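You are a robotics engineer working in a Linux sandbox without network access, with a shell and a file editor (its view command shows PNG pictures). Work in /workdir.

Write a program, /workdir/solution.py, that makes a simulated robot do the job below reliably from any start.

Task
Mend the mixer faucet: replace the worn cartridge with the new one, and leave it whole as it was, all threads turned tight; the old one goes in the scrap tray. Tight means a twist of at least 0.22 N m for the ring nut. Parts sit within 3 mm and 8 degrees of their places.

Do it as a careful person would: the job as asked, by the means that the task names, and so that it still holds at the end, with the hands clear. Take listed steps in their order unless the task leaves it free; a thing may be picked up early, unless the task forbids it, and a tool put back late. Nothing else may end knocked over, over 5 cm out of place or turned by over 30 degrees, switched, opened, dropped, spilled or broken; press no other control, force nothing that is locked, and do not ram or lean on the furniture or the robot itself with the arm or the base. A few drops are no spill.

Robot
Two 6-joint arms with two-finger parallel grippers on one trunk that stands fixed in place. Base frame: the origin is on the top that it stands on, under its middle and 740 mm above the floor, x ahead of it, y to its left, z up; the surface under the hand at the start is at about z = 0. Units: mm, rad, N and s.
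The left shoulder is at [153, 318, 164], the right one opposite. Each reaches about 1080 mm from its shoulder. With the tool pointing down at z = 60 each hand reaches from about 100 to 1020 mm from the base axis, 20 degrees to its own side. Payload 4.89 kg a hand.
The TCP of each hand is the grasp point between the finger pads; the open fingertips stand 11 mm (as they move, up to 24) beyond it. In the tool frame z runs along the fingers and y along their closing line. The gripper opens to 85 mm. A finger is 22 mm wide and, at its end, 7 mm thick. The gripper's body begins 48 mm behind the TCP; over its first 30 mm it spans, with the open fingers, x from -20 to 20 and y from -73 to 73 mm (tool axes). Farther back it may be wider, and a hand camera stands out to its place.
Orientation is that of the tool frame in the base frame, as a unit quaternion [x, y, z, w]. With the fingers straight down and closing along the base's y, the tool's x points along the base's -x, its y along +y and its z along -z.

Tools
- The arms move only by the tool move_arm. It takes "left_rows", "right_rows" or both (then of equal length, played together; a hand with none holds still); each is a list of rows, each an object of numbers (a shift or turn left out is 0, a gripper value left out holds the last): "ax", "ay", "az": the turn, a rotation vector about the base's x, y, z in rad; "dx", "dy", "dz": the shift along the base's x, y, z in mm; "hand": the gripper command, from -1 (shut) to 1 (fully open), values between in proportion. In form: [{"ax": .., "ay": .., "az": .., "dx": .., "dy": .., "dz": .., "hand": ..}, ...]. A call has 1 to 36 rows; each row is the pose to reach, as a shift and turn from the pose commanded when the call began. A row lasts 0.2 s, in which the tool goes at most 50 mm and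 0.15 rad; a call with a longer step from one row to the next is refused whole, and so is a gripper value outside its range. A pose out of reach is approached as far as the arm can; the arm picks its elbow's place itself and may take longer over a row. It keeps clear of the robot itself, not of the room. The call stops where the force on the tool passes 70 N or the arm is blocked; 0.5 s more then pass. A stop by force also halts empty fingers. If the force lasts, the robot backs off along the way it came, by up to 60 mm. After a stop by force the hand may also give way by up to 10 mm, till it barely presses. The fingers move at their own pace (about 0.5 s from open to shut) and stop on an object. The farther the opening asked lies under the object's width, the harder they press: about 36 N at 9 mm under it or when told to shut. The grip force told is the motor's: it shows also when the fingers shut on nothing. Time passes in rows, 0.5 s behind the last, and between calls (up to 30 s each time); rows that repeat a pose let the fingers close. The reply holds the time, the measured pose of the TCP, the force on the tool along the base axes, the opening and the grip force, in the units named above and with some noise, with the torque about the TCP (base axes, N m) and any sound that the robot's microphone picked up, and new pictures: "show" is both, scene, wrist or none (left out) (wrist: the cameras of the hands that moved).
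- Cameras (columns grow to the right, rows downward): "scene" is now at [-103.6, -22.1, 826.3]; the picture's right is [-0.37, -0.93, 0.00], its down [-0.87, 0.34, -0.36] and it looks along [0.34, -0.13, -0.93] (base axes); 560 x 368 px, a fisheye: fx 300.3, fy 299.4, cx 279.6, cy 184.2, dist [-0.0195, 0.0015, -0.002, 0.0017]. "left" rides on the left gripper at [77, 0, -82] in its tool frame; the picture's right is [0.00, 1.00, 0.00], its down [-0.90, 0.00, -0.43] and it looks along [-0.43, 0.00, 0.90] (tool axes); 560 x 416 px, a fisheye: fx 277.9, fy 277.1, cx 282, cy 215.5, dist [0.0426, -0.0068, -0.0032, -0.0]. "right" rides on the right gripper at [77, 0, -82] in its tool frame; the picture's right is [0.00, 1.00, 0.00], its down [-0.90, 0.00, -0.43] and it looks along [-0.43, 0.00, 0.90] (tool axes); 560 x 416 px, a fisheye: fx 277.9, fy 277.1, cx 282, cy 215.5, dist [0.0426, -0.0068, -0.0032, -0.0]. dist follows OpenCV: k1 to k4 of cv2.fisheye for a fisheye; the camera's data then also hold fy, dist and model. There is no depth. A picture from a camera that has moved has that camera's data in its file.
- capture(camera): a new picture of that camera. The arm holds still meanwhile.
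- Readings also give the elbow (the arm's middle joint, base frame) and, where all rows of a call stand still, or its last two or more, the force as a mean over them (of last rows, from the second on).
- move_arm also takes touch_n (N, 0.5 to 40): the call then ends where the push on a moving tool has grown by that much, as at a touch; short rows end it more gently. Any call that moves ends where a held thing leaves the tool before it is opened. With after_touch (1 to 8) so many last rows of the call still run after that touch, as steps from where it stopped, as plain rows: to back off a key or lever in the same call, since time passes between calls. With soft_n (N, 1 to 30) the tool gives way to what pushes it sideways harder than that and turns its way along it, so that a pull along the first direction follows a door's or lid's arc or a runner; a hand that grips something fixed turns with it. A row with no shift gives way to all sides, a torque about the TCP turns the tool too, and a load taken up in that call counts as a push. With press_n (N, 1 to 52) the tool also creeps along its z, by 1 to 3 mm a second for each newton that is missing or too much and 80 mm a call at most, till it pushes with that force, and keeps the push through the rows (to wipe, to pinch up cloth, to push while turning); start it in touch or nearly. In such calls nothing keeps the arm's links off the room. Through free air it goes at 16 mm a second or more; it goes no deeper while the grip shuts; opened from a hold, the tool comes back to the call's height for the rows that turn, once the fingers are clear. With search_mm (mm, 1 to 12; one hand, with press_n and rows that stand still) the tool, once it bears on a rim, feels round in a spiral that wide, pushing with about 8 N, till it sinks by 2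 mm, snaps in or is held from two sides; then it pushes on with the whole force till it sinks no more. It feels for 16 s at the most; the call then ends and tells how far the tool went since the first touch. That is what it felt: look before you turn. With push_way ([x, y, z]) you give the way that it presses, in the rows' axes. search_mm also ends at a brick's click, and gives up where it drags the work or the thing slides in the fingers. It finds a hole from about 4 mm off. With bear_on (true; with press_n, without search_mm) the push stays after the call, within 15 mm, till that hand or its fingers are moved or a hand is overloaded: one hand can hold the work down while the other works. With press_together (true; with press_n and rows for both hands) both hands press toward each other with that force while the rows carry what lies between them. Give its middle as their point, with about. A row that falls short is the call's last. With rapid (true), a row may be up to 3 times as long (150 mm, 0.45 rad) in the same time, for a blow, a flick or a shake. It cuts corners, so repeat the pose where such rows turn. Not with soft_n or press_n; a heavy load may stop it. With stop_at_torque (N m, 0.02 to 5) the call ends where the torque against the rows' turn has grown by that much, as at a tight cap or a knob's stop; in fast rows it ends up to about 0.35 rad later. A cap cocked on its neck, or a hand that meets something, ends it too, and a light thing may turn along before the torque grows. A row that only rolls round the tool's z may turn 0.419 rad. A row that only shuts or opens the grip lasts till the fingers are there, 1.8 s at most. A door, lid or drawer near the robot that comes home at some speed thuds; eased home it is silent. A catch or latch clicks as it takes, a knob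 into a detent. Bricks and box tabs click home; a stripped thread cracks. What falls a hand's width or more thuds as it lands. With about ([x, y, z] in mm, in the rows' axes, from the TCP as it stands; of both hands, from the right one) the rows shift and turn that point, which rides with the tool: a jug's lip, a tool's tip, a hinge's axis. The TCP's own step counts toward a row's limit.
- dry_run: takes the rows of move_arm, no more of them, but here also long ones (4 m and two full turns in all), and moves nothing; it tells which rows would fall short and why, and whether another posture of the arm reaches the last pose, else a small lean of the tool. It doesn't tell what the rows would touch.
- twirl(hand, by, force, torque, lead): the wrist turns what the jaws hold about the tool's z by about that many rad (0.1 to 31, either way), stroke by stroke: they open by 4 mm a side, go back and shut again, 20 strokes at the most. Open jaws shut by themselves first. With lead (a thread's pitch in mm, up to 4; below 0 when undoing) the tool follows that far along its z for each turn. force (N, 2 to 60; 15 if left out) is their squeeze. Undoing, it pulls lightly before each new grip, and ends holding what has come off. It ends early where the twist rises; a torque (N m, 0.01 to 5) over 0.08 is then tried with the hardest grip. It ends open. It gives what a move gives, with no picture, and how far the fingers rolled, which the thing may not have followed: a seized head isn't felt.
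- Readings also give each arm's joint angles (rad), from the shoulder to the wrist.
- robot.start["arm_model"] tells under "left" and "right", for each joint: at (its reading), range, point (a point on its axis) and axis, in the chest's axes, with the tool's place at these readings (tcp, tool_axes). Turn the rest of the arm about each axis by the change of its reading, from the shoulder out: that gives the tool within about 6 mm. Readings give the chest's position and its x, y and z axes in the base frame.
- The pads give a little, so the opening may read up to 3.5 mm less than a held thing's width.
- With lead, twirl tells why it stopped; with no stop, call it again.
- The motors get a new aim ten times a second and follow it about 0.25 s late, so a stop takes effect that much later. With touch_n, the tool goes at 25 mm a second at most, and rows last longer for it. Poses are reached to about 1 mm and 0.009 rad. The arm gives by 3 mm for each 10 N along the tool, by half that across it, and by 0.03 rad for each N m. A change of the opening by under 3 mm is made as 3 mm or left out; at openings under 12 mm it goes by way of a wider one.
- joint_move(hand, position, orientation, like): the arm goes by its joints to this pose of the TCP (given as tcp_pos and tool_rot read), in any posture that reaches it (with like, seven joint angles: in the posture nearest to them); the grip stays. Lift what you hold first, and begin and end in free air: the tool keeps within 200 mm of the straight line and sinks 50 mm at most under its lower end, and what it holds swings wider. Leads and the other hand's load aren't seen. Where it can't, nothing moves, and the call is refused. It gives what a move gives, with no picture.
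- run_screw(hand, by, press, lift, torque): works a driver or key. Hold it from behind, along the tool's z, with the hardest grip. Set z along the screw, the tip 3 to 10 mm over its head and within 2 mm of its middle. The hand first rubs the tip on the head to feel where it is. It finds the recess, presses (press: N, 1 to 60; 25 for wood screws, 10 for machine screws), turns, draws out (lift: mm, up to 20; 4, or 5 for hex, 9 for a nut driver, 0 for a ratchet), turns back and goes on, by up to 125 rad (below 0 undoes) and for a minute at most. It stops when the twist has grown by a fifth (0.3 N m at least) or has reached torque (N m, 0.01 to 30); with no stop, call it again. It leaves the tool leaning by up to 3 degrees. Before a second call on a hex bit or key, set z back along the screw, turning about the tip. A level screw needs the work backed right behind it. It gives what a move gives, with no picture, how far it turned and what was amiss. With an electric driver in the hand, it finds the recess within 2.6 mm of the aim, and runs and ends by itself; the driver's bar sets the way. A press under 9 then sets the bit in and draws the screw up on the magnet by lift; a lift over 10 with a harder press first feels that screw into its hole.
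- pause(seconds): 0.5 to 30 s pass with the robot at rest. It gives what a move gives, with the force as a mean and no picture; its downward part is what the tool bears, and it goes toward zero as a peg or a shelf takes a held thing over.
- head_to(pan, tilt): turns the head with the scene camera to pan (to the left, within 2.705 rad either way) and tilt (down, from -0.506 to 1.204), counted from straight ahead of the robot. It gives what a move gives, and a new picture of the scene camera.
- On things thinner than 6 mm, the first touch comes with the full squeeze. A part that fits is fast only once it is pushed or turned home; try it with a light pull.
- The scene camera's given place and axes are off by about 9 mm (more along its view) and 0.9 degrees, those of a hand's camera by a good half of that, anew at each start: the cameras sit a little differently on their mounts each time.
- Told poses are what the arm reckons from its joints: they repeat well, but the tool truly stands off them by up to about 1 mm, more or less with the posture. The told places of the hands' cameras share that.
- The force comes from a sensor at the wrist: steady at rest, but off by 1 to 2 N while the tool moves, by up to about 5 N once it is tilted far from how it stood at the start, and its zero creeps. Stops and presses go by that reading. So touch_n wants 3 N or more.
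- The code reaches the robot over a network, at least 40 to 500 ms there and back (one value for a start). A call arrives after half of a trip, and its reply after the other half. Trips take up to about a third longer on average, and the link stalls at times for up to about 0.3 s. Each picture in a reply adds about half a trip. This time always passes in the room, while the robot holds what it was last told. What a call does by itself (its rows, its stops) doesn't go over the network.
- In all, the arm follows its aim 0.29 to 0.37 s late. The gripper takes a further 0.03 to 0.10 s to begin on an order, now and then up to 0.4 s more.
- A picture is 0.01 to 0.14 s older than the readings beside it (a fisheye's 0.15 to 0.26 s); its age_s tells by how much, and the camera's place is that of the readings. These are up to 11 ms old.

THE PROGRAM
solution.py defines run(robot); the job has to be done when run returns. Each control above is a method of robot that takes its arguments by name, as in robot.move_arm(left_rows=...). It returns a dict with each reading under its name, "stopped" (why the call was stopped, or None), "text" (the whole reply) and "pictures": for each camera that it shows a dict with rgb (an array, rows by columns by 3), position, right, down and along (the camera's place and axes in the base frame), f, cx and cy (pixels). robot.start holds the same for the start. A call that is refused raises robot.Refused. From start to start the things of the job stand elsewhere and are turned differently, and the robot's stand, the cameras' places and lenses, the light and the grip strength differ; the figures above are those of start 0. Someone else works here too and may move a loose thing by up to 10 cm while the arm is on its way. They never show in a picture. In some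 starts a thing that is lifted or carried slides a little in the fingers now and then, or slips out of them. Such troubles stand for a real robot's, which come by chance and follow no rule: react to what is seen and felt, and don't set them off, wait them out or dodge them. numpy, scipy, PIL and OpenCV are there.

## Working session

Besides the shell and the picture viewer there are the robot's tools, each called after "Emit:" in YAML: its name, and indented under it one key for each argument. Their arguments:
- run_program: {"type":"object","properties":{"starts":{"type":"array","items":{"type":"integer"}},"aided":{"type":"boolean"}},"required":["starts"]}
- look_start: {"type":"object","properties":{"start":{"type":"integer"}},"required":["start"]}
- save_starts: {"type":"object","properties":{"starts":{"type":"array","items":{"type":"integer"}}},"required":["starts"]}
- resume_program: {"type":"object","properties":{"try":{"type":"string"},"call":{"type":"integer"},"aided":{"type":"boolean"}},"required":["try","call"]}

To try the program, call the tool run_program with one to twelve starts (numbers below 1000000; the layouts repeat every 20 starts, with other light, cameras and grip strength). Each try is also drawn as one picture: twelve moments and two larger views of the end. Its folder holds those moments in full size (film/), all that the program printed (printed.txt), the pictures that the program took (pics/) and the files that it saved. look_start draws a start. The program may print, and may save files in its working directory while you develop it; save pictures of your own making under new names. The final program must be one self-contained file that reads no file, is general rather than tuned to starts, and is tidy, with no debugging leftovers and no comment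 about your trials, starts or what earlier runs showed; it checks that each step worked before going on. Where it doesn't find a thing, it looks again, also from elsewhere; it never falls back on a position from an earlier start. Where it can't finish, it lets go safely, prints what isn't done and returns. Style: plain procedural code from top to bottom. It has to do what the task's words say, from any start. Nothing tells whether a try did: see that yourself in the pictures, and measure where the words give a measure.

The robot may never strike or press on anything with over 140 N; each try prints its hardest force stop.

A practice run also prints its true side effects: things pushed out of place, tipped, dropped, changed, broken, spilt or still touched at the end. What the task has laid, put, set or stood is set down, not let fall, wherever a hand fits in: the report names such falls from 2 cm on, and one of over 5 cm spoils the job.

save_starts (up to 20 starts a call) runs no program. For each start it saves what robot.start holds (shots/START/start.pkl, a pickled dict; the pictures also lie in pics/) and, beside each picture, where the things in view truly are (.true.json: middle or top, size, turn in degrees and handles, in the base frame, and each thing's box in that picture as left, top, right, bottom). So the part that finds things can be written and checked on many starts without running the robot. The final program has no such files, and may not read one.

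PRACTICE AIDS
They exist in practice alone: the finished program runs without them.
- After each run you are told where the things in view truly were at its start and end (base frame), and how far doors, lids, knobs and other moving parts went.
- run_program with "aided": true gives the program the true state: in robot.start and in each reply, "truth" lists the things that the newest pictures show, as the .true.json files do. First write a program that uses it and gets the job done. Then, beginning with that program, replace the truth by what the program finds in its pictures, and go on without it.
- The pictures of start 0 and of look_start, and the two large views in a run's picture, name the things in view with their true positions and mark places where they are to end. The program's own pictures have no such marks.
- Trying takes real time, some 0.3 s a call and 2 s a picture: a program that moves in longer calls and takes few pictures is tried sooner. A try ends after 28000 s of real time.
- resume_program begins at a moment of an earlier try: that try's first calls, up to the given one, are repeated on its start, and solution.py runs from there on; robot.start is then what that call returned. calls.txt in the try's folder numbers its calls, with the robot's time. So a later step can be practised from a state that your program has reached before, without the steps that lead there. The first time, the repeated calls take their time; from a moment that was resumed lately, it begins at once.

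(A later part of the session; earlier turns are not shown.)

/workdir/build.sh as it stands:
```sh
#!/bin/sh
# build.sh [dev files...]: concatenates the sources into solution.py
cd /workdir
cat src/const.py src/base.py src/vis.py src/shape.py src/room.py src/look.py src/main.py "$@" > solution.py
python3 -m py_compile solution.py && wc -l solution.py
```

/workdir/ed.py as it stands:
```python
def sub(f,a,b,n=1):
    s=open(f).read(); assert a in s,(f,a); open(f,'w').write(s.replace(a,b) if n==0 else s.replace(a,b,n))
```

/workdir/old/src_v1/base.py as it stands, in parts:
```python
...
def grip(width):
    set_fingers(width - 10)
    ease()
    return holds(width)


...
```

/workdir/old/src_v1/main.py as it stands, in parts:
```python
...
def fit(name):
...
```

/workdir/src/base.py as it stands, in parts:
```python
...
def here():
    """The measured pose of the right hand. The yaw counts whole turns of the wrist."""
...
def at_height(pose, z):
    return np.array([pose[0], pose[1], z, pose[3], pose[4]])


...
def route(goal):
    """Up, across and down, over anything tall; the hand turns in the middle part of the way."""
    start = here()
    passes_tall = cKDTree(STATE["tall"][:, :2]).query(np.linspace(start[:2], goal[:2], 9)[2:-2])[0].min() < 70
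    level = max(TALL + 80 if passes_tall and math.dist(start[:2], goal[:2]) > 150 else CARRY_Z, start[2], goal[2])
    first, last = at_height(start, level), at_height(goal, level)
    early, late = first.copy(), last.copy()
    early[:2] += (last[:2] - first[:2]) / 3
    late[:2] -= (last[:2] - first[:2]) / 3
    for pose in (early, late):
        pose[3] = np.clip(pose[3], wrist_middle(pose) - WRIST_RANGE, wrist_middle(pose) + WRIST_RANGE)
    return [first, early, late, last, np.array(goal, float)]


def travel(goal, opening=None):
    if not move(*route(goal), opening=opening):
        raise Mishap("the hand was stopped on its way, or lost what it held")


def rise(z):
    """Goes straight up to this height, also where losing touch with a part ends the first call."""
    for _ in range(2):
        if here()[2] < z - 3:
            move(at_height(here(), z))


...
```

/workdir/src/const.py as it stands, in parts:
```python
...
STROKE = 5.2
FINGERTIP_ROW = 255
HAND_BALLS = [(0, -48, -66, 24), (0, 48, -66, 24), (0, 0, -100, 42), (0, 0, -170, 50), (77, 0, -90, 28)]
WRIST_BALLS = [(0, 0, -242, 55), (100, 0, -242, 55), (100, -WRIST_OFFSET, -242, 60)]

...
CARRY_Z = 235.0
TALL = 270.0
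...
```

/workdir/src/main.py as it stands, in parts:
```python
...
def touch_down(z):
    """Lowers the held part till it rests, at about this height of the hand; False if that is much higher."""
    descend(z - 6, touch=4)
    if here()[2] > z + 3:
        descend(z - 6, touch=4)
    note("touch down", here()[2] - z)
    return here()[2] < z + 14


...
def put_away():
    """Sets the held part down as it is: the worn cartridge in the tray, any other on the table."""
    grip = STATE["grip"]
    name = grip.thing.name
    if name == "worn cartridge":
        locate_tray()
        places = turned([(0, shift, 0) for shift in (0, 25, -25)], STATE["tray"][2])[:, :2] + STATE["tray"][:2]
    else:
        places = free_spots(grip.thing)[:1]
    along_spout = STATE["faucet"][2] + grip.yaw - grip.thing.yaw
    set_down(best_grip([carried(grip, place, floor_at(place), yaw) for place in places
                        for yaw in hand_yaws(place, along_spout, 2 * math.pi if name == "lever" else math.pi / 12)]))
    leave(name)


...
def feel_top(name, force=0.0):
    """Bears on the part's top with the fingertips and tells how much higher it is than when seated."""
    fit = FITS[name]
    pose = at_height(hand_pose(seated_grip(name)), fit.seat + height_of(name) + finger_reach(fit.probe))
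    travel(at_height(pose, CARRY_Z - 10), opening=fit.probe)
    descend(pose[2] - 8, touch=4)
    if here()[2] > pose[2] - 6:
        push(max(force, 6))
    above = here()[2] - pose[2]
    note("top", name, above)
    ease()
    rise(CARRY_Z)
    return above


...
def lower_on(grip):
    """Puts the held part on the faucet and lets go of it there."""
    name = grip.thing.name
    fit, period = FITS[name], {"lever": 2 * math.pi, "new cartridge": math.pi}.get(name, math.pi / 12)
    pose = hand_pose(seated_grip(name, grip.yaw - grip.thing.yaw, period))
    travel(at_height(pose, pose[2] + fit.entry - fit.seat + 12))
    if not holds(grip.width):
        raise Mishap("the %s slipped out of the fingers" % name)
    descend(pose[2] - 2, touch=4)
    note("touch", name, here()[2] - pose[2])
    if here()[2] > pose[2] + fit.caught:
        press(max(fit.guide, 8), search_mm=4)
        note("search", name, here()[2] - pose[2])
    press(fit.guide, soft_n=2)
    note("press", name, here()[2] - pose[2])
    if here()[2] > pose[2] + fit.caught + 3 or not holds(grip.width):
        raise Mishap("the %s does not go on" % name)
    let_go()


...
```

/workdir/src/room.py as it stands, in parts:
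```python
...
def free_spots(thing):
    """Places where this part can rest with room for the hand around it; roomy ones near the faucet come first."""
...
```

```bash
cd /workdir && grep -n '##' runs/017_start18/log.txt | cut -c1-130 | head -48; echo; grep -n '##' runs/017_start17/log.txt | cut -c1-130 | head -36
```

```text
5:## DONE move the left hand aside
21:## faucet [320.12 -21.00 -0.00] [351.00 -221.00 0.00] [0.09 -2.54 5.38 -0.00 0.00 -0.01]
22:## candidate new cartridge 0.72 [154.00 -268.50 0.00 -0.73 upright]
27:## sight new cartridge [[0.86 152.50 -267.00 0.00 -0.52 upright]]
28:## DONE find the things
37:## touch down 0.18
41:## sight lever [[0.88 319.12 159.45 0.00 0.00 upright]]
42:## DONE take off the lever
52:## touch down 14.33
53:## MISHAP something is in the way of the dome
59:## touch down 13.93
63:## sight dome [[0.87 360.00 -390.00 0.00 0.00 upright]]
68:## sight dome [[0.85 359.50 -390.00 0.00 0.00 upright]]
69:## DONE take off the dome
79:## axis [320.32 -20.37 -0.00]
84:## axis [319.98 -20.26 -0.00]
117:## touch down -0.21
121:## sight ring nut [[0.83 192.00 -141.00 0.00 0.00 upright]]
122:## DONE take off the ring nut
134:## touch down 3.10
138:## sight worn cartridge [[0.86 351.50 -221.00 4.00 0.00 upright]]
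139:## DONE scrap the worn cartridge
149:## sight new cartridge [[0.84 155.00 -266.00 0.00 -0.57 upright]]
157:## touch down 0.43
161:## sight new cartridge [[0.84 609.50 -260.00 0.00 -2.37 upright]]
165:## sight new cartridge [[0.85 609.50 -259.50 0.00 -2.19 upright]]
176:## touch new cartridge 29.65
178:## search new cartridge -0.35
180:## press new cartridge -0.45
189:## top new cartridge 1.23
192:## DONE fit the new cartridge
196:## sight ring nut [[0.90 189.50 -141.00 0.00 0.00 upright]]
207:## touch ring nut 26.19
209:## search ring nut 16.49
211:## press ring nut 15.89
212:## MISHAP the ring nut does not go on
217:## touch down -0.51
221:## sight ring nut [[0.83 190.00 -142.00 0.00 0.00 upright]]
226:## sight ring nut [[0.85 190.50 -142.00 0.00 0.00 upright]]
237:## touch ring nut 15.99
239:## search ring nut 5.99
241:## press ring nut 5.99
277:## tight 0.43
280:## MISHAP the hand was stopped on its way, or lost what it held
286:## top ring nut 0.30
324:## touch down 0.09
328:## sight ring nut [[0.85 192.00 -141.00 0.00 0.00 upright]]
332:## sight ring nut [[0.84 192.00 -141.50 0.00 0.00 upright]]

5:## DONE move the left hand aside
21:## faucet [221.25 179.94 -0.00] [180.00 -11.00 0.10] [-3.77 6.22 -7.00 -0.00 -0.01 -0.00]
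22:## candidate new cartridge 0.77 [55.00 127.00 0.00 -0.45 upright]
26:## sight new cartridge [[0.85 56.00 127.00 0.00 -0.35 upright]]
27:## DONE find the things
36:## touch down 0.78
40:## sight lever [[0.90 450.80 140.62 0.00 -0.01 upright]]
41:## DONE take off the lever
50:## touch down 0.33
54:## sight dome [[0.88 341.00 10.00 0.00 0.00 upright]]
55:## DONE take off the dome
63:## axis [221.24 180.13 -0.00]
69:## axis [220.78 180.09 -0.00]
104:## touch down 4.19
108:## sight ring nut [[0.87 462.00 29.50 0.00 0.00 upright]]
109:## DONE take off the ring nut
121:## touch down 3.50
125:## sight worn cartridge [[0.86 176.00 -10.50 4.00 0.00 upright]]
126:## DONE scrap the worn cartridge
130:## sight new cartridge [[0.83 56.50 127.00 0.00 -0.34 upright]]
137:## touch new cartridge 31.05
139:## search new cartridge 0.25
141:## press new cartridge 0.15
150:## top new cartridge -6.87
153:## MISHAP the new cartridge is not seated
160:## top new cartridge 27.23
171:## touch down 1.15
175:## sight new cartridge [[0.80 320.50 -100.00 0.00 -0.56 upright]]
179:## sight new cartridge [[0.80 320.50 -99.50 0.00 -0.52 upright]]
190:## touch new cartridge 30.25
192:## search new cartridge -0.45
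194:## press new cartridge -0.55
198:## MISHAP the hand was stopped on its way, or lost what it held
205:## top new cartridge 25.83
216:## touch down -0.15
220:## sight new cartridge [[0.86 320.00 -100.50 0.00 0.04 upright]]
```

```bash
cd /workdir && sed -n '43,63p;139,160p;196,242p' runs/017_start18/log.txt | cut -c1-240
```

```text
35 take_off>take_hold>travel>move t=68.5 [320.2, -20.7, 215.3] y-0.1 t-0.2 F[0.4, 0.2, 0.4] Tz0.02 op75.9 
36 take_off>take_hold>descend>move t=73.1 [320.1, -20.9, 127.9] y-0.2 t-0.2 F[0.2, 0.2, 0.0] Tz0.02 op75.9 
37 take_off>take_hold>squeeze>set_fingers t=74.3 [320.2, -20.5, 128.4] y-0.2 t-0.2 F[0.2, 2.4, 1.4] Tz0.01 op53.6 
38 take_off>move t=77.1 [320.0, -20.5, 152.8] y-0.2 t-0.2 F[-0.1, 0.2, -0.7] Tz-0.02 op53.6 ['heard: pop']
39 take_off>move t=79.3 [319.9, -20.9, 234.9] y-0.2 t-0.2 F[0.4, 0.3, -0.5] Tz-0.01 op53.6 
40 put_away>best_grip>best_pose>reachable every row is in reach
41 put_away>set_down>travel>move t=83.4 [500.6, -269.8, 58.2] y0.3 t-0.0 F[0.1, 0.0, -0.2] Tz0.01 op53.6 
42 set_down>touch_down>descend>move t=85.3 [500.3, -269.7, 37.3] y0.3 t0.1 F[0.0, 0.2, -0.1] Tz0.00 op53.6 ["stopped in row 6 (right hand): the force on the tool changed by as much as was asked; the commanded pose now lies on the row's line
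43 set_down>touch_down>descend>move t=86.4 [500.5, -269.8, 37.2] y0.3 t0.1 F[0.3, 0.1, 0.4] Tz0.00 op53.6 ["stopped in row 2 (right hand): the force on the tool changed by as much as was asked; the commanded pose now lies on the row's line,
## touch down 14.33
## MISHAP something is in the way of the dome
44 free_hand>rise>move t=88.0 [500.3, -270.2, 120.0] y0.3 t0.0 F[0.1, 0.0, -0.3] Tz-0.02 op53.6 
45 put_away>best_grip>best_pose>reachable every row is in reach
46 put_away>set_down>travel>move t=92.1 [359.9, -389.4, 58.0] y-0.2 t0.3 F[0.4, 0.0, -0.4] Tz0.01 op53.6 
47 set_down>touch_down>descend>move t=94.1 [359.8, -389.6, 36.8] y-0.2 t0.3 F[-0.1, 0.1, 0.5] Tz0.01 op53.6 ["stopped in row 7 (right hand): the force on the tool changed by as much as was asked; the commanded pose now lies on the row's lin
48 set_down>touch_down>descend>move t=95.2 [359.7, -389.6, 36.8] y-0.2 t0.3 F[0.0, 0.2, 0.4] Tz0.00 op53.6 ["stopped in row 2 (right hand): the force on the tool changed by as much as was asked; the commanded pose now lies on the row's line
## touch down 13.93
49 put_away>leave>let_go>set_fingers t=96.4 [359.8, -389.7, 36.8] y-0.2 t0.3 F[-0.1, -0.1, 0.0] Tz0.01 op75.9 
50 put_away>leave>rise>move t=98.0 [359.6, -389.7, 120.0] y-0.2 t0.3 F[0.1, -0.5, -0.6] Tz-0.02 op75.9 
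51 put_away>leave>sight>look TRUTH newcart [154.0, -267.0, 36.0] -119.0/0; faucleve [281.0, 160.0, 13.0] -90.0/0; faucdome [359.0, -390.0, 19.0] -90.0/0; scratray [350.0, -220.0, 11.0] -90.0/0
## sight dome [[0.87 360.00 -390.00 0.00 0.00 upright]]
## DONE scrap the worn cartridge
118 choose_grip>best_grip>best_pose>reachable right hand would fall short: row 9, 10 (row 9: the arm would meet the robot's body; short by 115.0 mm and 0.0 rad; no cl
119 choose_grip>best_grip>best_pose>reachable right hand would fall short: row 5, 6 (row 5: the arm would meet the robot's body; short by 94.0 mm and 0.0 rad; no clea
120 choose_grip>best_grip>best_pose>reachable right hand would fall short: row 7, 8 (row 7: the arm would meet the robot's body; short by 90.0 mm and 0.0 rad; no clea
121 choose_grip>best_grip>best_pose>reachable right hand would fall short: row 5, 6 (row 5: the arm would meet the robot's body; short by 16.0 mm and 0.0 rad; no clea
122 choose_grip>best_grip>best_pose>reachable right hand would fall short: row 7, 8 (row 7: the arm would meet the robot's body; short by 17.0 mm and 0.0 rad; no clea
123 choose_grip>best_grip>best_pose>reachable every row is in reach
124 pick_up>approach>travel>move t=225.1 [240.7, -244.7, 234.6] y-41.8 t-14.3 F[0.5, -0.2, 0.5] Tz0.01 op32.8 
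125 pick_up>approach>travel>move t=229.3 [154.7, -262.7, 120.3] y-120.1 t-19.8 F[0.5, 0.1, 1.0] Tz-0.05 op32.8 
126 pick_up>approach>sight>look TRUTH newcart [154.0, -267.0, 36.0] -119.0/0; faucleve [281.0, 160.0, 13.0] -90.0/0; ringnut [191.0, -140.0, 8.0] -9.0/0; faucdome [359.0, -390.0, 19.0] -90.0/0; worncart [351.0, -220.0, 40.0] -135.0/0; scrat
## sight new cartridge [[0.84 155.00 -266.00 0.00 -0.57 upright]]
127 put_on>fetch>pick_up>move t=231.2 [158.0, -262.4, 111.6] y-122.1 t-20.5 F[0.7, -0.3, 0.8] Tz-0.07 op32.8 
128 fetch>pick_up>descend>move t=233.3 [158.0, -262.2, 82.6] y-122.1 t-20.5 F[0.6, -0.4, 0.9] Tz-0.06 op32.8 
129 fetch>pick_up>squeeze>set_fingers t=234.5 [158.0, -262.3, 82.6] y-122.7 t-20.5 F[0.7, -0.5, 0.8] Tz-0.07 op12.0 
130 put_on>fetch>pick_up>move t=235.9 [158.2, -262.4, 120.1] y-122.7 t-20.2 F[0.6, -0.2, -0.1] Tz-0.08 op12.0 
131 put_away>best_grip>best_pose>reachable every row is in reach
132 put_away>set_down>travel>move t=242.2 [605.8, -256.5, 117.2] y-44.6 t-20.0 F[-0.1, -0.2, 0.3] Tz0.04 op12.0 
133 set_down>touch_down>descend>move t=244.7 [606.5, -256.1, 82.5] y-44.6 t-20.1 F[0.0, 0.0, 1.7] Tz0.04 op12.0 ["stopped in row 10 (right hand): the force on the tool changed by as much as was asked; the commanded pose now lies on the row'
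## touch down 0.43
134 put_away>leave>let_go>set_fingers t=245.9 [606.4, -256.1, 82.5] y-44.6 t-20.1 F[-0.1, 0.1, 0.9] Tz0.03 op34.1 
135 put_away>leave>rise>move t=247.1 [606.0, -256.1, 120.0] y-44.6 t-20.1 F[0.1, -0.1, 0.3] Tz0.00 op34.1 
136 put_away>leave>sight>look TRUTH newcart [611.0, -260.0, 36.0] -44.0/0; faucleve [281.0, 160.0, 13.0] -90.0/0; faucdome [359.0, -390.0, 19.0] -90.0/0; scratray [350.0, -220.0, 11.0] -90.0/0
## sight ring nut [[0.90 189.50 -141.00 0.00 0.00 upright]]
165 put_on>fetch>pick_up>move t=302.5 [189.6, -141.4, 111.9] y-0.5 t-0.2 F[0.5, 0.2, 0.2] Tz0.02 op69.7 
166 fetch>pick_up>descend>move t=307.1 [189.6, -140.2, 23.2] y-0.3 t-0.3 F[0.5, 0.1, 0.2] Tz0.02 op69.7 
167 fetch>pick_up>squeeze>set_fingers t=308.5 [189.6, -140.3, 23.3] y-0.3 t-0.3 F[0.2, -0.4, 1.0] Tz0.01 op47.6 
168 fetch>pick_up>centre_in_fingers>reachable every row is in reach
169 fetch>pick_up>centre_in_fingers>set_fingers t=309.8 [189.6, -140.3, 23.3] y-0.3 t-0.3 F[0.3, 0.1, -0.2] Tz0.01 op69.7 
170 fetch>pick_up>centre_in_fingers>move t=313.4 [190.0, -140.7, 23.2] y90.2 t-0.1 F[0.6, -0.4, 0.0] Tz0.02 op69.7 
171 pick_up>centre_in_fingers>squeeze>set_fingers t=314.6 [190.0, -140.7, 23.2] y90.2 t-0.1 F[0.2, -0.2, 0.2] Tz0.01 op47.6 
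172 put_on>fetch>pick_up>move t=316.4 [189.4, -141.1, 120.4] y90.2 t0.2 F[0.2, -0.3, -1.1] Tz0.00 op47.6 
173 put_on>lower_on>travel>move t=319.4 [320.3, -20.1, 197.5] y89.8 t-0.0 F[0.2, 0.0, -0.9] Tz0.00 op47.6 
174 put_on>lower_on>descend>move t=321.9 [320.2, -19.6, 162.3] y89.7 t-0.1 F[0.3, -0.1, -0.9] Tz-0.01 op47.6 ["stopped in row 9 (right hand): the force on the tool changed by as much as was asked; the commanded pose now lies on the row's li
## touch ring nut 26.19
175 put_on>lower_on>press t=325.2 [320.0, -19.5, 152.6] y89.7 t-0.0 F[0.5, -0.4, -0.7] Tz0.00 op47.6 ['the right tool went since the first touch: [-0.1, 0.0, -5.6]', 'stopped in row 10 (right hand): it sank and bears again, or is held from 
## search ring nut 16.49
176 put_on>lower_on>press t=327.9 [320.1, -19.6, 152.0] y89.7 t-0.1 F[-0.6, -1.0, 5.3] Tz-0.01 op47.6 
## press ring nut 15.89
## MISHAP the ring nut does not go on
177 free_hand>ease>nudge t=329.1 [320.1, -19.6, 152.0] y89.7 t-0.1 F[0.3, 0.1, 0.2] Tz0.00 op47.6 
178 put_away>best_grip>best_pose>reachable every row is in reach
179 put_away>set_down>travel>move t=333.2 [189.6, -141.2, 58.4] y89.7 t-0.1 F[0.7, 0.0, -0.8] Tz0.01 op47.6 
180 set_down>touch_down>descend>move t=335.9 [190.1, -139.8, 23.0] y89.7 t-0.2 F[0.5, -0.1, 0.8] Tz0.02 op47.6 ["stopped in row 10 (right hand): the force on the tool changed by as much as was asked; the commanded pose now lies on the row's
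## touch down -0.51
181 put_away>leave>let_go>set_fingers t=337.0 [190.1, -139.8, 22.9] y89.7 t-0.2 F[0.3, -0.2, 0.1] Tz0.01 op69.7 
182 put_away>leave>rise>move t=338.6 [189.8, -140.1, 120.4] y89.7 t-0.2 F[0.6, 0.2, 0.0] Tz-0.01 op69.7 
183 put_away>leave>sight>look TRUTH newcart [320.0, -20.0, 142.0] -90.0/0; faucleve [281.0, 160.0, 13.0] -90.0/0; ringnut [190.0, -140.0, 8.0] -9.0/0; faucdome [359.0, -390.0, 19.0] -90.0/0; worncart [351.0, -220.0, 40.0] -135.0/0; scratray
## sight ring nut [[0.83 190.00 -142.00 0.00 0.00 upright]]
184 free_hand>rise>move t=340.7 [190.2, -140.2, 235.0] y89.7 t-0.2 F[0.2, -0.4, -0.1] Tz-0.02 op69.7 
185 choose_grip>best_grip>best_pose>reachable every row is in reach
186 pick_up>approach>travel>move t=342.7 [190.3, -141.8, 120.2] y90.2 t-0.0 F[0.6, -0.3, 0.8] Tz0.01 op69.7 
187 pick_up>approach>sight>look TRUTH newcart [320.0, -20.0, 142.0] -90.0/0; faucleve [281.0, 160.0, 13.0] -90.0/0; ringnut [190.0, -140.0, 8.0] -9.0/0; faucdome [359.0, -390.0, 19.0] -90.0/0; worncart [351.0, -220.0, 40.0] -135.0/0; scratr
## sight ring nut [[0.85 190.50 -142.00 0.00 0.00 upright]]
188 put_on>fetch>pick_up>move t=344.3 [189.9, -142.2, 111.7] y89.7 t0.0 F[0.5, -0.1, 0.0] Tz0.02 op69.7 
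189 fetch>pick_up>descend>move t=348.9 [190.2, -141.8, 23.7] y89.7 t0.0 F[0.5, -0.5, 0.3] Tz0.01 op69.7 
190 fetch>pick_up>squeeze>set_fingers t=350.1 [190.2, -141.8, 23.8] y89.7 t0.0 F[0.4, 0.0, 0.2] Tz0.00 op47.6 
191 fetch>pick_up>centre_in_fingers>reachable every row is in reach
192 fetch>pick_up>centre_in_fingers>set_fingers t=351.4 [190.2, -141.8, 23.8] y89.7 t0.0 F[0.5, -0.1, 0.1] Tz0.00 op69.7 
193 fetch>pick_up>centre_in_fingers>move t=355.0 [190.4, -141.8, 23.6] y0.2 t0.2 F[0.8, -0.3, -0.4] Tz0.00 op69.7 
194 pick_up>centre_in_fingers>squeeze>set_fingers t=356.2 [190.3, -141.9, 23.7] y0.2 t0.2 F[0.4, -0.3, 0.1] Tz0.00 op47.6 
195 put_on>fetch>pick_up>move t=358.0 [189.9, -142.1, 119.7] y0.2 t0.3 F[0.4, -0.3, -1.1] Tz-0.01 op47.6 
196 put_on>lower_on>travel>move t=361.0 [320.8, -20.2, 197.0] y0.2 t-0.1 F[0.3, 0.1, -0.9] Tz0.01 op47.6 
197 put_on>lower_on>descend>move t=363.9 [320.6, -20.0, 152.1] y0.2 t0.0 F[0.6, -0.2, -1.0] Tz-0.01 op47.6 ["stopped in row 12 (right hand): the force on the tool changed by as much as was asked; the commanded pose now lies on the row's lin
## touch ring nut 15.99
198 put_on>lower_on>press t=367.9 [320.3, -20.4, 142.1] y0.2 t0.0 F[0.7, -0.3, 1.0] Tz0.00 op47.6 ['the right tool went since the first touch: [-0.2, -0.2, -7.1]', 'stopped in row 10 (right hand): it sank and bears again, or is held from tw
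## search ring nut 5.99
199 put_on>lower_on>press t=370.7 [320.3, -20.4, 142.1] y0.2 t-0.1 F[-0.3, -1.0, 5.3] Tz0.01 op47.6 
## press ring nut 5.99
200 lower_on>let_go>ease>nudge t=371.9 [320.3, -20.4, 142.1] y0.2 t-0.1 F[0.7, -0.1, -0.2] Tz0.01 op47.6 
```

```bash
cd /workdir && grep -n "70\b.*N\|passe\|force stop" runs/017_start18/log.txt | cut -c1-300 | head; cat runs/017_start18/printed.txt | tail -5; sed -n '125,137p' runs/017_start17/log.txt | cut -c1-240
```

```text
279:236 put_on>feel_top>travel>move t=455.8 [318.9, -20.0, 140.9] y-12.4 t0.6 F[0.8, 0.8, -1.3] Tz0.04 op47.3 ['stopped in row 3 (right hand): the force on the tool passed its limit at 70 N (the readings are from after the stop); the commanded pose is now the measured one']
Trying again: the dome is not seated
Trying again: the dome is not seated
Trying again: the dome is not seated
Trying again: the hand was stopped on its way, or lost what it held
Stopped, as the dome is not seated. Not done: fit the dome, fit the lever, check the tray.
## sight worn cartridge [[0.86 176.00 -10.50 4.00 0.00 upright]]
## DONE scrap the worn cartridge
108 choose_grip>best_grip>best_pose>reachable every row is in reach
109 pick_up>approach>travel>move t=204.8 [56.1, 127.3, 120.7] y160.2 t0.2 F[-0.4, 0.2, -0.4] Tz-0.02 op32.3 
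110 pick_up>approach>sight>look TRUTH newcart [54.0, 127.0, 36.0] -110.0/0; faucleve [411.0, 141.0, 13.0] -90.0/0; faucdome [339.0, 10.0, 19.0] -90.0/0; worncart [175.0, -11.0, 40.0] -105.0/0; scratray [177.0, -11.0, 11.0] -85.0/0
## sight new cartridge [[0.83 56.50 127.00 0.00 -0.34 upright]]
111 put_on>fetch>pick_up>move t=206.7 [57.0, 126.7, 112.5] y160.7 t-0.0 F[0.3, -0.5, 0.2] Tz0.00 op32.3 
112 fetch>pick_up>descend>move t=209.1 [56.7, 127.0, 79.6] y160.7 t-0.2 F[-0.1, 1.3, -0.4] Tz0.00 op32.3 
113 fetch>pick_up>squeeze>set_fingers t=210.2 [56.7, 127.1, 79.7] y160.7 t-0.3 F[-0.2, 1.4, -0.8] Tz-0.01 op8.8 
114 put_on>fetch>pick_up>move t=211.6 [56.8, 126.8, 119.9] y160.7 t-0.2 F[0.5, 0.8, -1.0] Tz-0.01 op8.8 
115 put_on>lower_on>travel>move t=214.8 [220.8, 180.2, 218.2] y180.0 t-0.0 F[-0.3, 0.1, -0.8] Tz0.02 op8.8 
116 put_on>lower_on>descend>move t=216.6 [221.7, 179.9, 200.5] y180.0 t0.2 F[1.3, -0.7, -4.4] Tz-0.02 op8.8 ["stopped in row 6 (right hand): the force on the tool changed by as much as was asked; the commanded pose now lies on the row's lin
## touch new cartridge 31.05
```

```bash
cd /workdir && cat > /tmp/p.py <<'EOF'
import sys; sys.path.insert(0,'/workdir')
from ed import sub
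sub('src/main.py','''    travel(at_height(pose, CARRY_Z - 10), opening=fit.probe)
''','''    rise(CARRY_Z)
    travel(at_height(pose, CARRY_Z - 10), opening=fit.probe)
''')
sub('src/main.py','''    return here()[2] < z + 14
''','''    return here()[2] < z + LONGEST_SLIDE
''')
sub('src/main.py','''    travel(at_height(pose, pose[2] + fit.entry - fit.seat + 12))''','''    travel(at_height(pose, pose[2] + fit.entry - fit.seat + LONGEST_SLIDE))''')
sub('src/const.py','''FINGERTIP_ROW = 255
''','''FINGERTIP_ROW = 255
LONGEST_SLIDE = 22.0
''')
sub('src/base.py','''    level = max(TALL + 80 if passes_tall and math.dist(start[:2], goal[:2]) > 150 else CARRY_Z, start[2], goal[2])
    first, last = at_height(start, level), at_height(goal, level)
    early, late = first.copy(), last.copy()
    early[:2] += (last[:2] - first[:2]) / 3
    late[:2] -= (last[:2] - first[:2]) / 3
''','''    level = TALL + 80 if passes_tall and math.dist(start[:2], goal[:2]) > 150 else CARRY_Z
    first, last = at_height(start, max(level, start[2])), at_height(goal, max(level, goal[2]))
    early, late = first.copy(), last.copy()
    early[:3] += (last[:3] - first[:3]) / 3
    late[:3] -= (last[:3] - first[:3]) / 3
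''')
sub('src/main.py','''        places = free_spots(grip.thing)[:1]
''','''        places = free_spots(grip.thing)[:60:15]
''')
EOF
python3 /tmp/p.py && ./build.sh src/dev.py
```

```text
1284 solution.py
```

Emit:
run_program:
  starts: [0,1,2,7,10,13,17,18,19,3,4,6]
  aided: true

```text
start 0: the program ran to its end; ended at 500 s after 235 calls; force stops 0; side effects: none; picture: runs/018_start0/film.png
truly, at the start (base frame, mm): new cartridge middle [98.0, 8.0, 36.0], turned -36.0 degrees; faucet lever middle [232.0, 180.0, 156.0], turned -90.0 degrees; faucet dome middle [270.0, 180.0, 124.0], turned -90.0 degrees; scrap top [300.0, -20.0, 4.0], turned -90.0 degrees; scrap tray middle [300.0, -20.0, 11.0], turned -90.0 degrees; leaflet middle [556.0, 459.0, 133.0], turned -99.0 degrees
truly, at the end (base frame, mm): new cartridge middle [270.0, 180.0, 126.0], turned -90.0 degrees; faucet lever middle [232.0, 180.0, 156.0], turned -90.0 degrees; faucet dome middle [270.0, 180.0, 124.0], turned -91.0 degrees; worn cartridge middle [300.0, -20.0, 40.0], turned -105.0 degrees; scrap top [300.0, -20.0, 4.0], turned -90.0 degrees; scrap tray middle [300.0, -20.0, 11.0], turned -90.0 degrees
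The faucet is mended.

start 1: the program ran to its end; ended at 534 s after 239 calls; force stops 0; side effects: none; picture: runs/018_start1/film.png
truly, at the start (base frame, mm): new cartridge middle [95.0, -2.0, 36.0], turned -102.0 degrees; faucet lever middle [332.0, 130.0, 156.0], turned -90.0 degrees; faucet dome middle [370.0, 130.0, 124.0], turned -90.0 degrees; scrap top [400.0, -70.0, 4.0], turned -90.0 degrees; leaflet middle [662.0, 187.0, 133.0], turned -97.0 degrees; scrap tray middle [400.0, -70.0, 11.0], turned -90.0 degrees
truly, at the end (base frame, mm): faucet lever middle [332.0, 130.0, 157.0], turned -90.0 degrees; faucet dome middle [370.0, 130.0, 124.0], turned -94.0 degrees; worn cartridge middle [417.0, -74.0, 40.0], turned -112.0 degrees; scrap top [416.0, -74.0, 4.0], turned -78.0 degrees; scrap tray middle [416.0, -74.0, 11.0], turned -78.0 degrees
Trying again: the hand was stopped on its way, or lost what it held
The faucet is mended.

start 2: the program ran to its end; ended at 514 s after 261 calls; force stops 0; side effects: none; picture: runs/018_start2/film.png
truly, at the start (base frame, mm): new cartridge middle [84.0, -15.0, 36.0], turned 176.0 degrees; faucet lever middle [232.0, 80.0, 156.0], turned -90.0 degrees; faucet dome middle [270.0, 80.0, 124.0], turned -90.0 degrees; scrap top [300.0, -120.0, 4.0], turned -90.0 degrees; leaflet middle [487.0, 216.0, 133.0], turned -70.0 degrees; scrap tray middle [300.0, -120.0, 11.0], turned -90.0 degrees
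truly, at the end (base frame, mm): new cartridge middle [270.0, 80.0, 126.0], turned 90.0 degrees; faucet lever middle [232.0, 80.0, 156.0], turned -90.0 degrees; faucet dome middle [270.0, 80.0, 124.0], turned -92.0 degrees; worn cartridge middle [299.0, -119.0, 40.0], turned -120.0 degrees; scrap top [300.0, -120.0, 4.0], turned -90.0 degrees; scrap tray middle [300.0, -120.0, 11.0], turned -90.0 degrees
Trying again: the hand was stopped on its way, or lost what it held
The faucet is mended.

start 7: the program ran to its end; ended at 490 s after 265 calls; force stops 0; side effects: none; picture: runs/018_start7/film.png
truly, at the start (base frame, mm): new cartridge middle [87.0, -36.0, 36.0], turned -24.0 degrees; faucet lever middle [232.0, 80.0, 156.0], turned -90.0 degrees; faucet dome middle [270.0, 80.0, 124.0], turned -90.0 degrees; scrap top [278.0, -90.0, 4.0], turned 45.0 degrees; leaflet middle [537.0, 353.0, 133.0], turned -97.0 degrees; scrap tray middle [278.0, -90.0, 11.0], turned 45.0 degrees
truly, at the end (base frame, mm): new cartridge middle [270.0, 80.0, 126.0], turned -90.0 degrees; faucet lever middle [232.0, 80.0, 157.0], turned -90.0 degrees; faucet dome middle [270.0, 80.0, 124.0], turned -90.0 degrees; worn cartridge middle [279.0, -89.0, 40.0], turned -120.0 degrees; scrap top [278.0, -90.0, 4.0], turned 45.0 degrees; scrap tray middle [278.0, -90.0, 11.0], turned 45.0 degrees
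The faucet is mended.

start 10: the program crashed; ended at 461 s after 241 calls; force stops 0; side effects: mx lever is still touched; picture: runs/018_start10/film.png
truly, at the start (base frame, mm): new cartridge middle [254.0, -77.0, 36.0], turned 133.0 degrees; faucet lever middle [282.0, 180.0, 156.0], turned -90.0 degrees; faucet dome middle [320.0, 180.0, 124.0], turned -90.0 degrees; scrap top [228.0, 28.0, 4.0], turned -179.0 degrees; leaflet middle [543.0, 437.0, 133.0], turned -71.0 degrees; scrap tray middle [228.0, 28.0, 11.0], turned -179.0 degrees
truly, at the end (base frame, mm): new cartridge middle [320.0, 180.0, 126.0], turned 89.0 degrees; faucet lever middle [515.0, -120.0, 462.0], turned 40.0 degrees; faucet dome middle [320.0, 180.0, 124.0], turned -90.0 degrees; worn cartridge middle [228.0, 29.0, 40.0], turned -100.0 degrees; scrap top [228.0, 28.0, 4.0], turned -179.0 degrees
Trying again: the hand was stopped on its way, or lost what it held
Traceback (most recent call last):
  File "solution.py", line 1219, in run
    attempt(*steps[0][1:])
    ~~~~~~~^^^^^^^^^^^^^^^
  File "solution.py", line 1200, in attempt
    return step(*arguments)
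  File "solution.py", line 1175, in put_on
    lower_on(fetch(name))
             ~~~~~^^^^^^
  File "solution.py", line 1029, in fetch
    turn_lever_over()
    ~~~~~~~~~~~~~~~^^
  File "solution.py", line 997, in turn_lever_over
    note("left holds", reading("opening", "left"))
    ~~~~^^^^^^^^^^^^^^^^^^^^^^^^^^^^^^^^^^^^^^^^^^
  File "solution.py", line 1248, in note
    _LOG.write("## " + " ".join(_fmt(v) for v in values) + "\n")
                       ~~~~~~~~^^^^^^^^^^^^^^^^^^^^^^^^^
  File "solution.py", line 1248, in <genexpr>
    _LOG.write("## " + " ".join(_fmt(v) for v in values) + "\n")
                                ~~~~^^^
  File "solution.py", line 1241, in _fmt
    return "[" + " ".join(_fmt(v) for v in value) + "]"
                                           ^^^^^
TypeError: iteration over a 0-d array

start 13: the program ran to its end; ended at 498 s after 236 calls; force stops 0; side effects: none; picture: runs/018_start13/film.png
truly, at the start (base frame, mm): new cartridge middle [101.0, 96.0, 36.0], turned -119.0 degrees; faucet lever middle [182.0, 30.0, 156.0], turned -90.0 degrees; faucet dome middle [220.0, 30.0, 124.0], turned -90.0 degrees; scrap top [250.0, -170.0, 4.0], turned -90.0 degrees; leaflet middle [422.0, 207.0, 133.0], turned -94.0 degrees
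truly, at the end (base frame, mm): new cartridge middle [220.0, 30.0, 126.0], turned -90.0 degrees; faucet lever middle [182.0, 30.0, 157.0], turned -90.0 degrees; faucet dome middle [220.0, 30.0, 124.0], turned -90.0 degrees; worn cartridge middle [250.0, -170.0, 40.0], turned -120.0 degrees; scrap top [250.0, -170.0, 4.0], turned -90.0 degrees; scrap tray middle [250.0, -170.0, 11.0], turned -90.0 degrees
The faucet is mended.

start 17: the program ran to its end; ended at 533 s after 281 calls; force stops 0; side effects: none; picture: runs/018_start17/film.png
truly, at the start (base frame, mm): new cartridge middle [54.0, 127.0, 36.0], turned -110.0 degrees; faucet lever middle [182.0, 180.0, 156.0], turned -90.0 degrees; faucet dome middle [220.0, 180.0, 124.0], turned -90.0 degrees; scrap top [177.0, -11.0, 4.0], turned -85.0 degrees; leaflet middle [461.0, 480.0, 133.0], turned -99.0 degrees
truly, at the end (base frame, mm): faucet lever middle [182.0, 180.0, 157.0], turned -91.0 degrees; faucet dome middle [220.0, 180.0, 124.0], turned -91.0 degrees; worn cartridge middle [175.0, -11.0, 40.0], turned -105.0 degrees; scrap top [177.0, -11.0, 4.0], turned -85.0 degrees; scrap tray middle [177.0, -11.0, 11.0], turned -85.0 degrees
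Trying again: the ring nut slipped out of the fingers
Trying again: the ring nut slipped out of the fingers
The faucet is mended.

start 18: the program ran to its end; ended at 505 s after 264 calls; force stops 0; side effects: none; picture: runs/018_start18/film.png
truly, at the start (base frame, mm): new cartridge middle [154.0, -267.0, 36.0], turned -119.0 degrees; faucet lever middle [282.0, -20.0, 156.0], turned -90.0 degrees; faucet dome middle [320.0, -20.0, 124.0], turned -90.0 degrees; scrap top [350.0, -220.0, 4.0], turned -90.0 degrees; leaflet middle [571.0, 81.0, 133.0], turned -75.0 degrees
truly, at the end (base frame, mm): new cartridge middle [320.0, -20.0, 126.0], turned -90.0 degrees; faucet lever middle [282.0, -20.0, 157.0], turned -90.0 degrees; faucet dome middle [320.0, -20.0, 124.0], turned -91.0 degrees; worn cartridge middle [351.0, -221.0, 40.0], turned -135.0 degrees; scrap top [350.0, -220.0, 4.0], turned -90.0 degrees; scrap tray middle [350.0, -220.0, 11.0], turned -90.0 degrees
The faucet is mended.

start 19: the program ran to its end; ended at 511 s after 257 calls; force stops 0; side effects: none; picture: runs/018_start19/film.png
truly, at the start (base frame, mm): new cartridge middle [64.0, -89.0, 36.0], turned -57.0 degrees; faucet lever middle [232.0, 80.0, 156.0], turned -90.0 degrees; faucet dome middle [270.0, 80.0, 124.0], turned -90.0 degrees; scrap top [300.0, -120.0, 4.0], turned -90.0 degrees; leaflet middle [534.0, 354.0, 133.0], turned -82.0 degrees; scrap tray middle [300.0, -120.0, 11.0], turned -90.0 degrees
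truly, at the end (base frame, mm): new cartridge middle [270.0, 80.0, 126.0], turned -90.0 degrees; faucet lever middle [232.0, 80.0, 157.0], turned -90.0 degrees; faucet dome middle [270.0, 80.0, 124.0], turned -95.0 degrees; worn cartridge middle [300.0, -119.0, 40.0], turned -121.0 degrees; scrap top [300.0, -120.0, 4.0], turned -90.0 degrees; scrap tray middle [300.0, -120.0, 11.0], turned -90.0 degrees
Trying again: the fingers missed the dome
The faucet is mended.

start 3: the program ran to its end; ended at 462 s after 244 calls; force stops 0; side effects: none; picture: runs/018_start3/film.png
truly, at the start (base frame, mm): new cartridge middle [107.0, -103.0, 36.0], turned 100.0 degrees; faucet lever middle [332.0, 80.0, 156.0], turned -90.0 degrees; faucet dome middle [370.0, 80.0, 124.0], turned -90.0 degrees; scrap top [226.0, 47.0, 4.0], turned -97.0 degrees; leaflet middle [656.0, 310.0, 133.0], turned -86.0 degrees
truly, at the end (base frame, mm): new cartridge middle [370.0, 80.0, 126.0], turned 90.0 degrees; faucet lever middle [333.0, 80.0, 157.0], turned -90.0 degrees; faucet dome middle [370.0, 80.0, 124.0], turned -91.0 degrees; worn cartridge middle [226.0, 47.0, 40.0], turned 165.0 degrees; scrap top [226.0, 47.0, 4.0], turned -97.0 degrees; scrap tray middle [226.0, 47.0, 11.0], turned -97.0 degrees
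The faucet is mended.

start 4: the program ran to its end; ended at 514 s after 249 calls; force stops 0; side effects: none; picture: runs/018_start4/film.png
truly, at the start (base frame, mm): new cartridge middle [194.0, 24.0, 36.0], turned -19.0 degrees; faucet lever middle [332.0, 130.0, 156.0], turned -90.0 degrees; faucet dome middle [370.0, 130.0, 124.0], turned -90.0 degrees; scrap top [400.0, -70.0, 4.0], turned -90.0 degrees; leaflet middle [677.0, 332.0, 133.0], turned -93.0 degrees; scrap tray middle [400.0, -70.0, 11.0], turned -90.0 degrees
truly, at the end (base frame, mm): new cartridge middle [370.0, 130.0, 126.0], turned -90.0 degrees; faucet lever middle [332.0, 130.0, 156.0], turned -90.0 degrees; faucet dome middle [370.0, 130.0, 124.0], turned -90.0 degrees; worn cartridge middle [403.0, -71.0, 40.0], turned -90.0 degrees; scrap top [400.0, -70.0, 4.0], turned -90.0 degrees; scrap tray middle [400.0, -70.0, 11.0], turned -90.0 degrees
Trying again: the hand was stopped on its way, or lost what it held
The faucet is mended.

start 6: the program ran to its end; ended at 549 s after 281 calls; force stops 0; side effects: none; picture: runs/018_start6/film.png
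truly, at the start (base frame, mm): new cartridge middle [130.0, -90.0, 36.0], turned 171.0 degrees; faucet lever middle [332.0, 80.0, 156.0], turned -90.0 degrees; faucet dome middle [370.0, 80.0, 124.0], turned -90.0 degrees; scrap top [370.0, -124.0, 4.0], turned -102.0 degrees; leaflet middle [581.0, 314.0, 133.0], turned -95.0 degrees; scrap tray middle [370.0, -124.0, 11.0], turned -102.0 degrees
truly, at the end (base frame, mm): new cartridge middle [370.0, 80.0, 126.0], turned 90.0 degrees; faucet lever middle [332.0, 80.0, 157.0], turned -90.0 degrees; faucet dome middle [370.0, 80.0, 124.0], turned -92.0 degrees; worn cartridge middle [370.0, -125.0, 40.0], turned -90.0 degrees; scrap top [370.0, -124.0, 4.0], turned -102.0 degrees; scrap tray middle [370.0, -124.0, 11.0], turned -102.0 degrees
Trying again: the hand was stopped on its way, or lost what it held
The faucet is mended.
```

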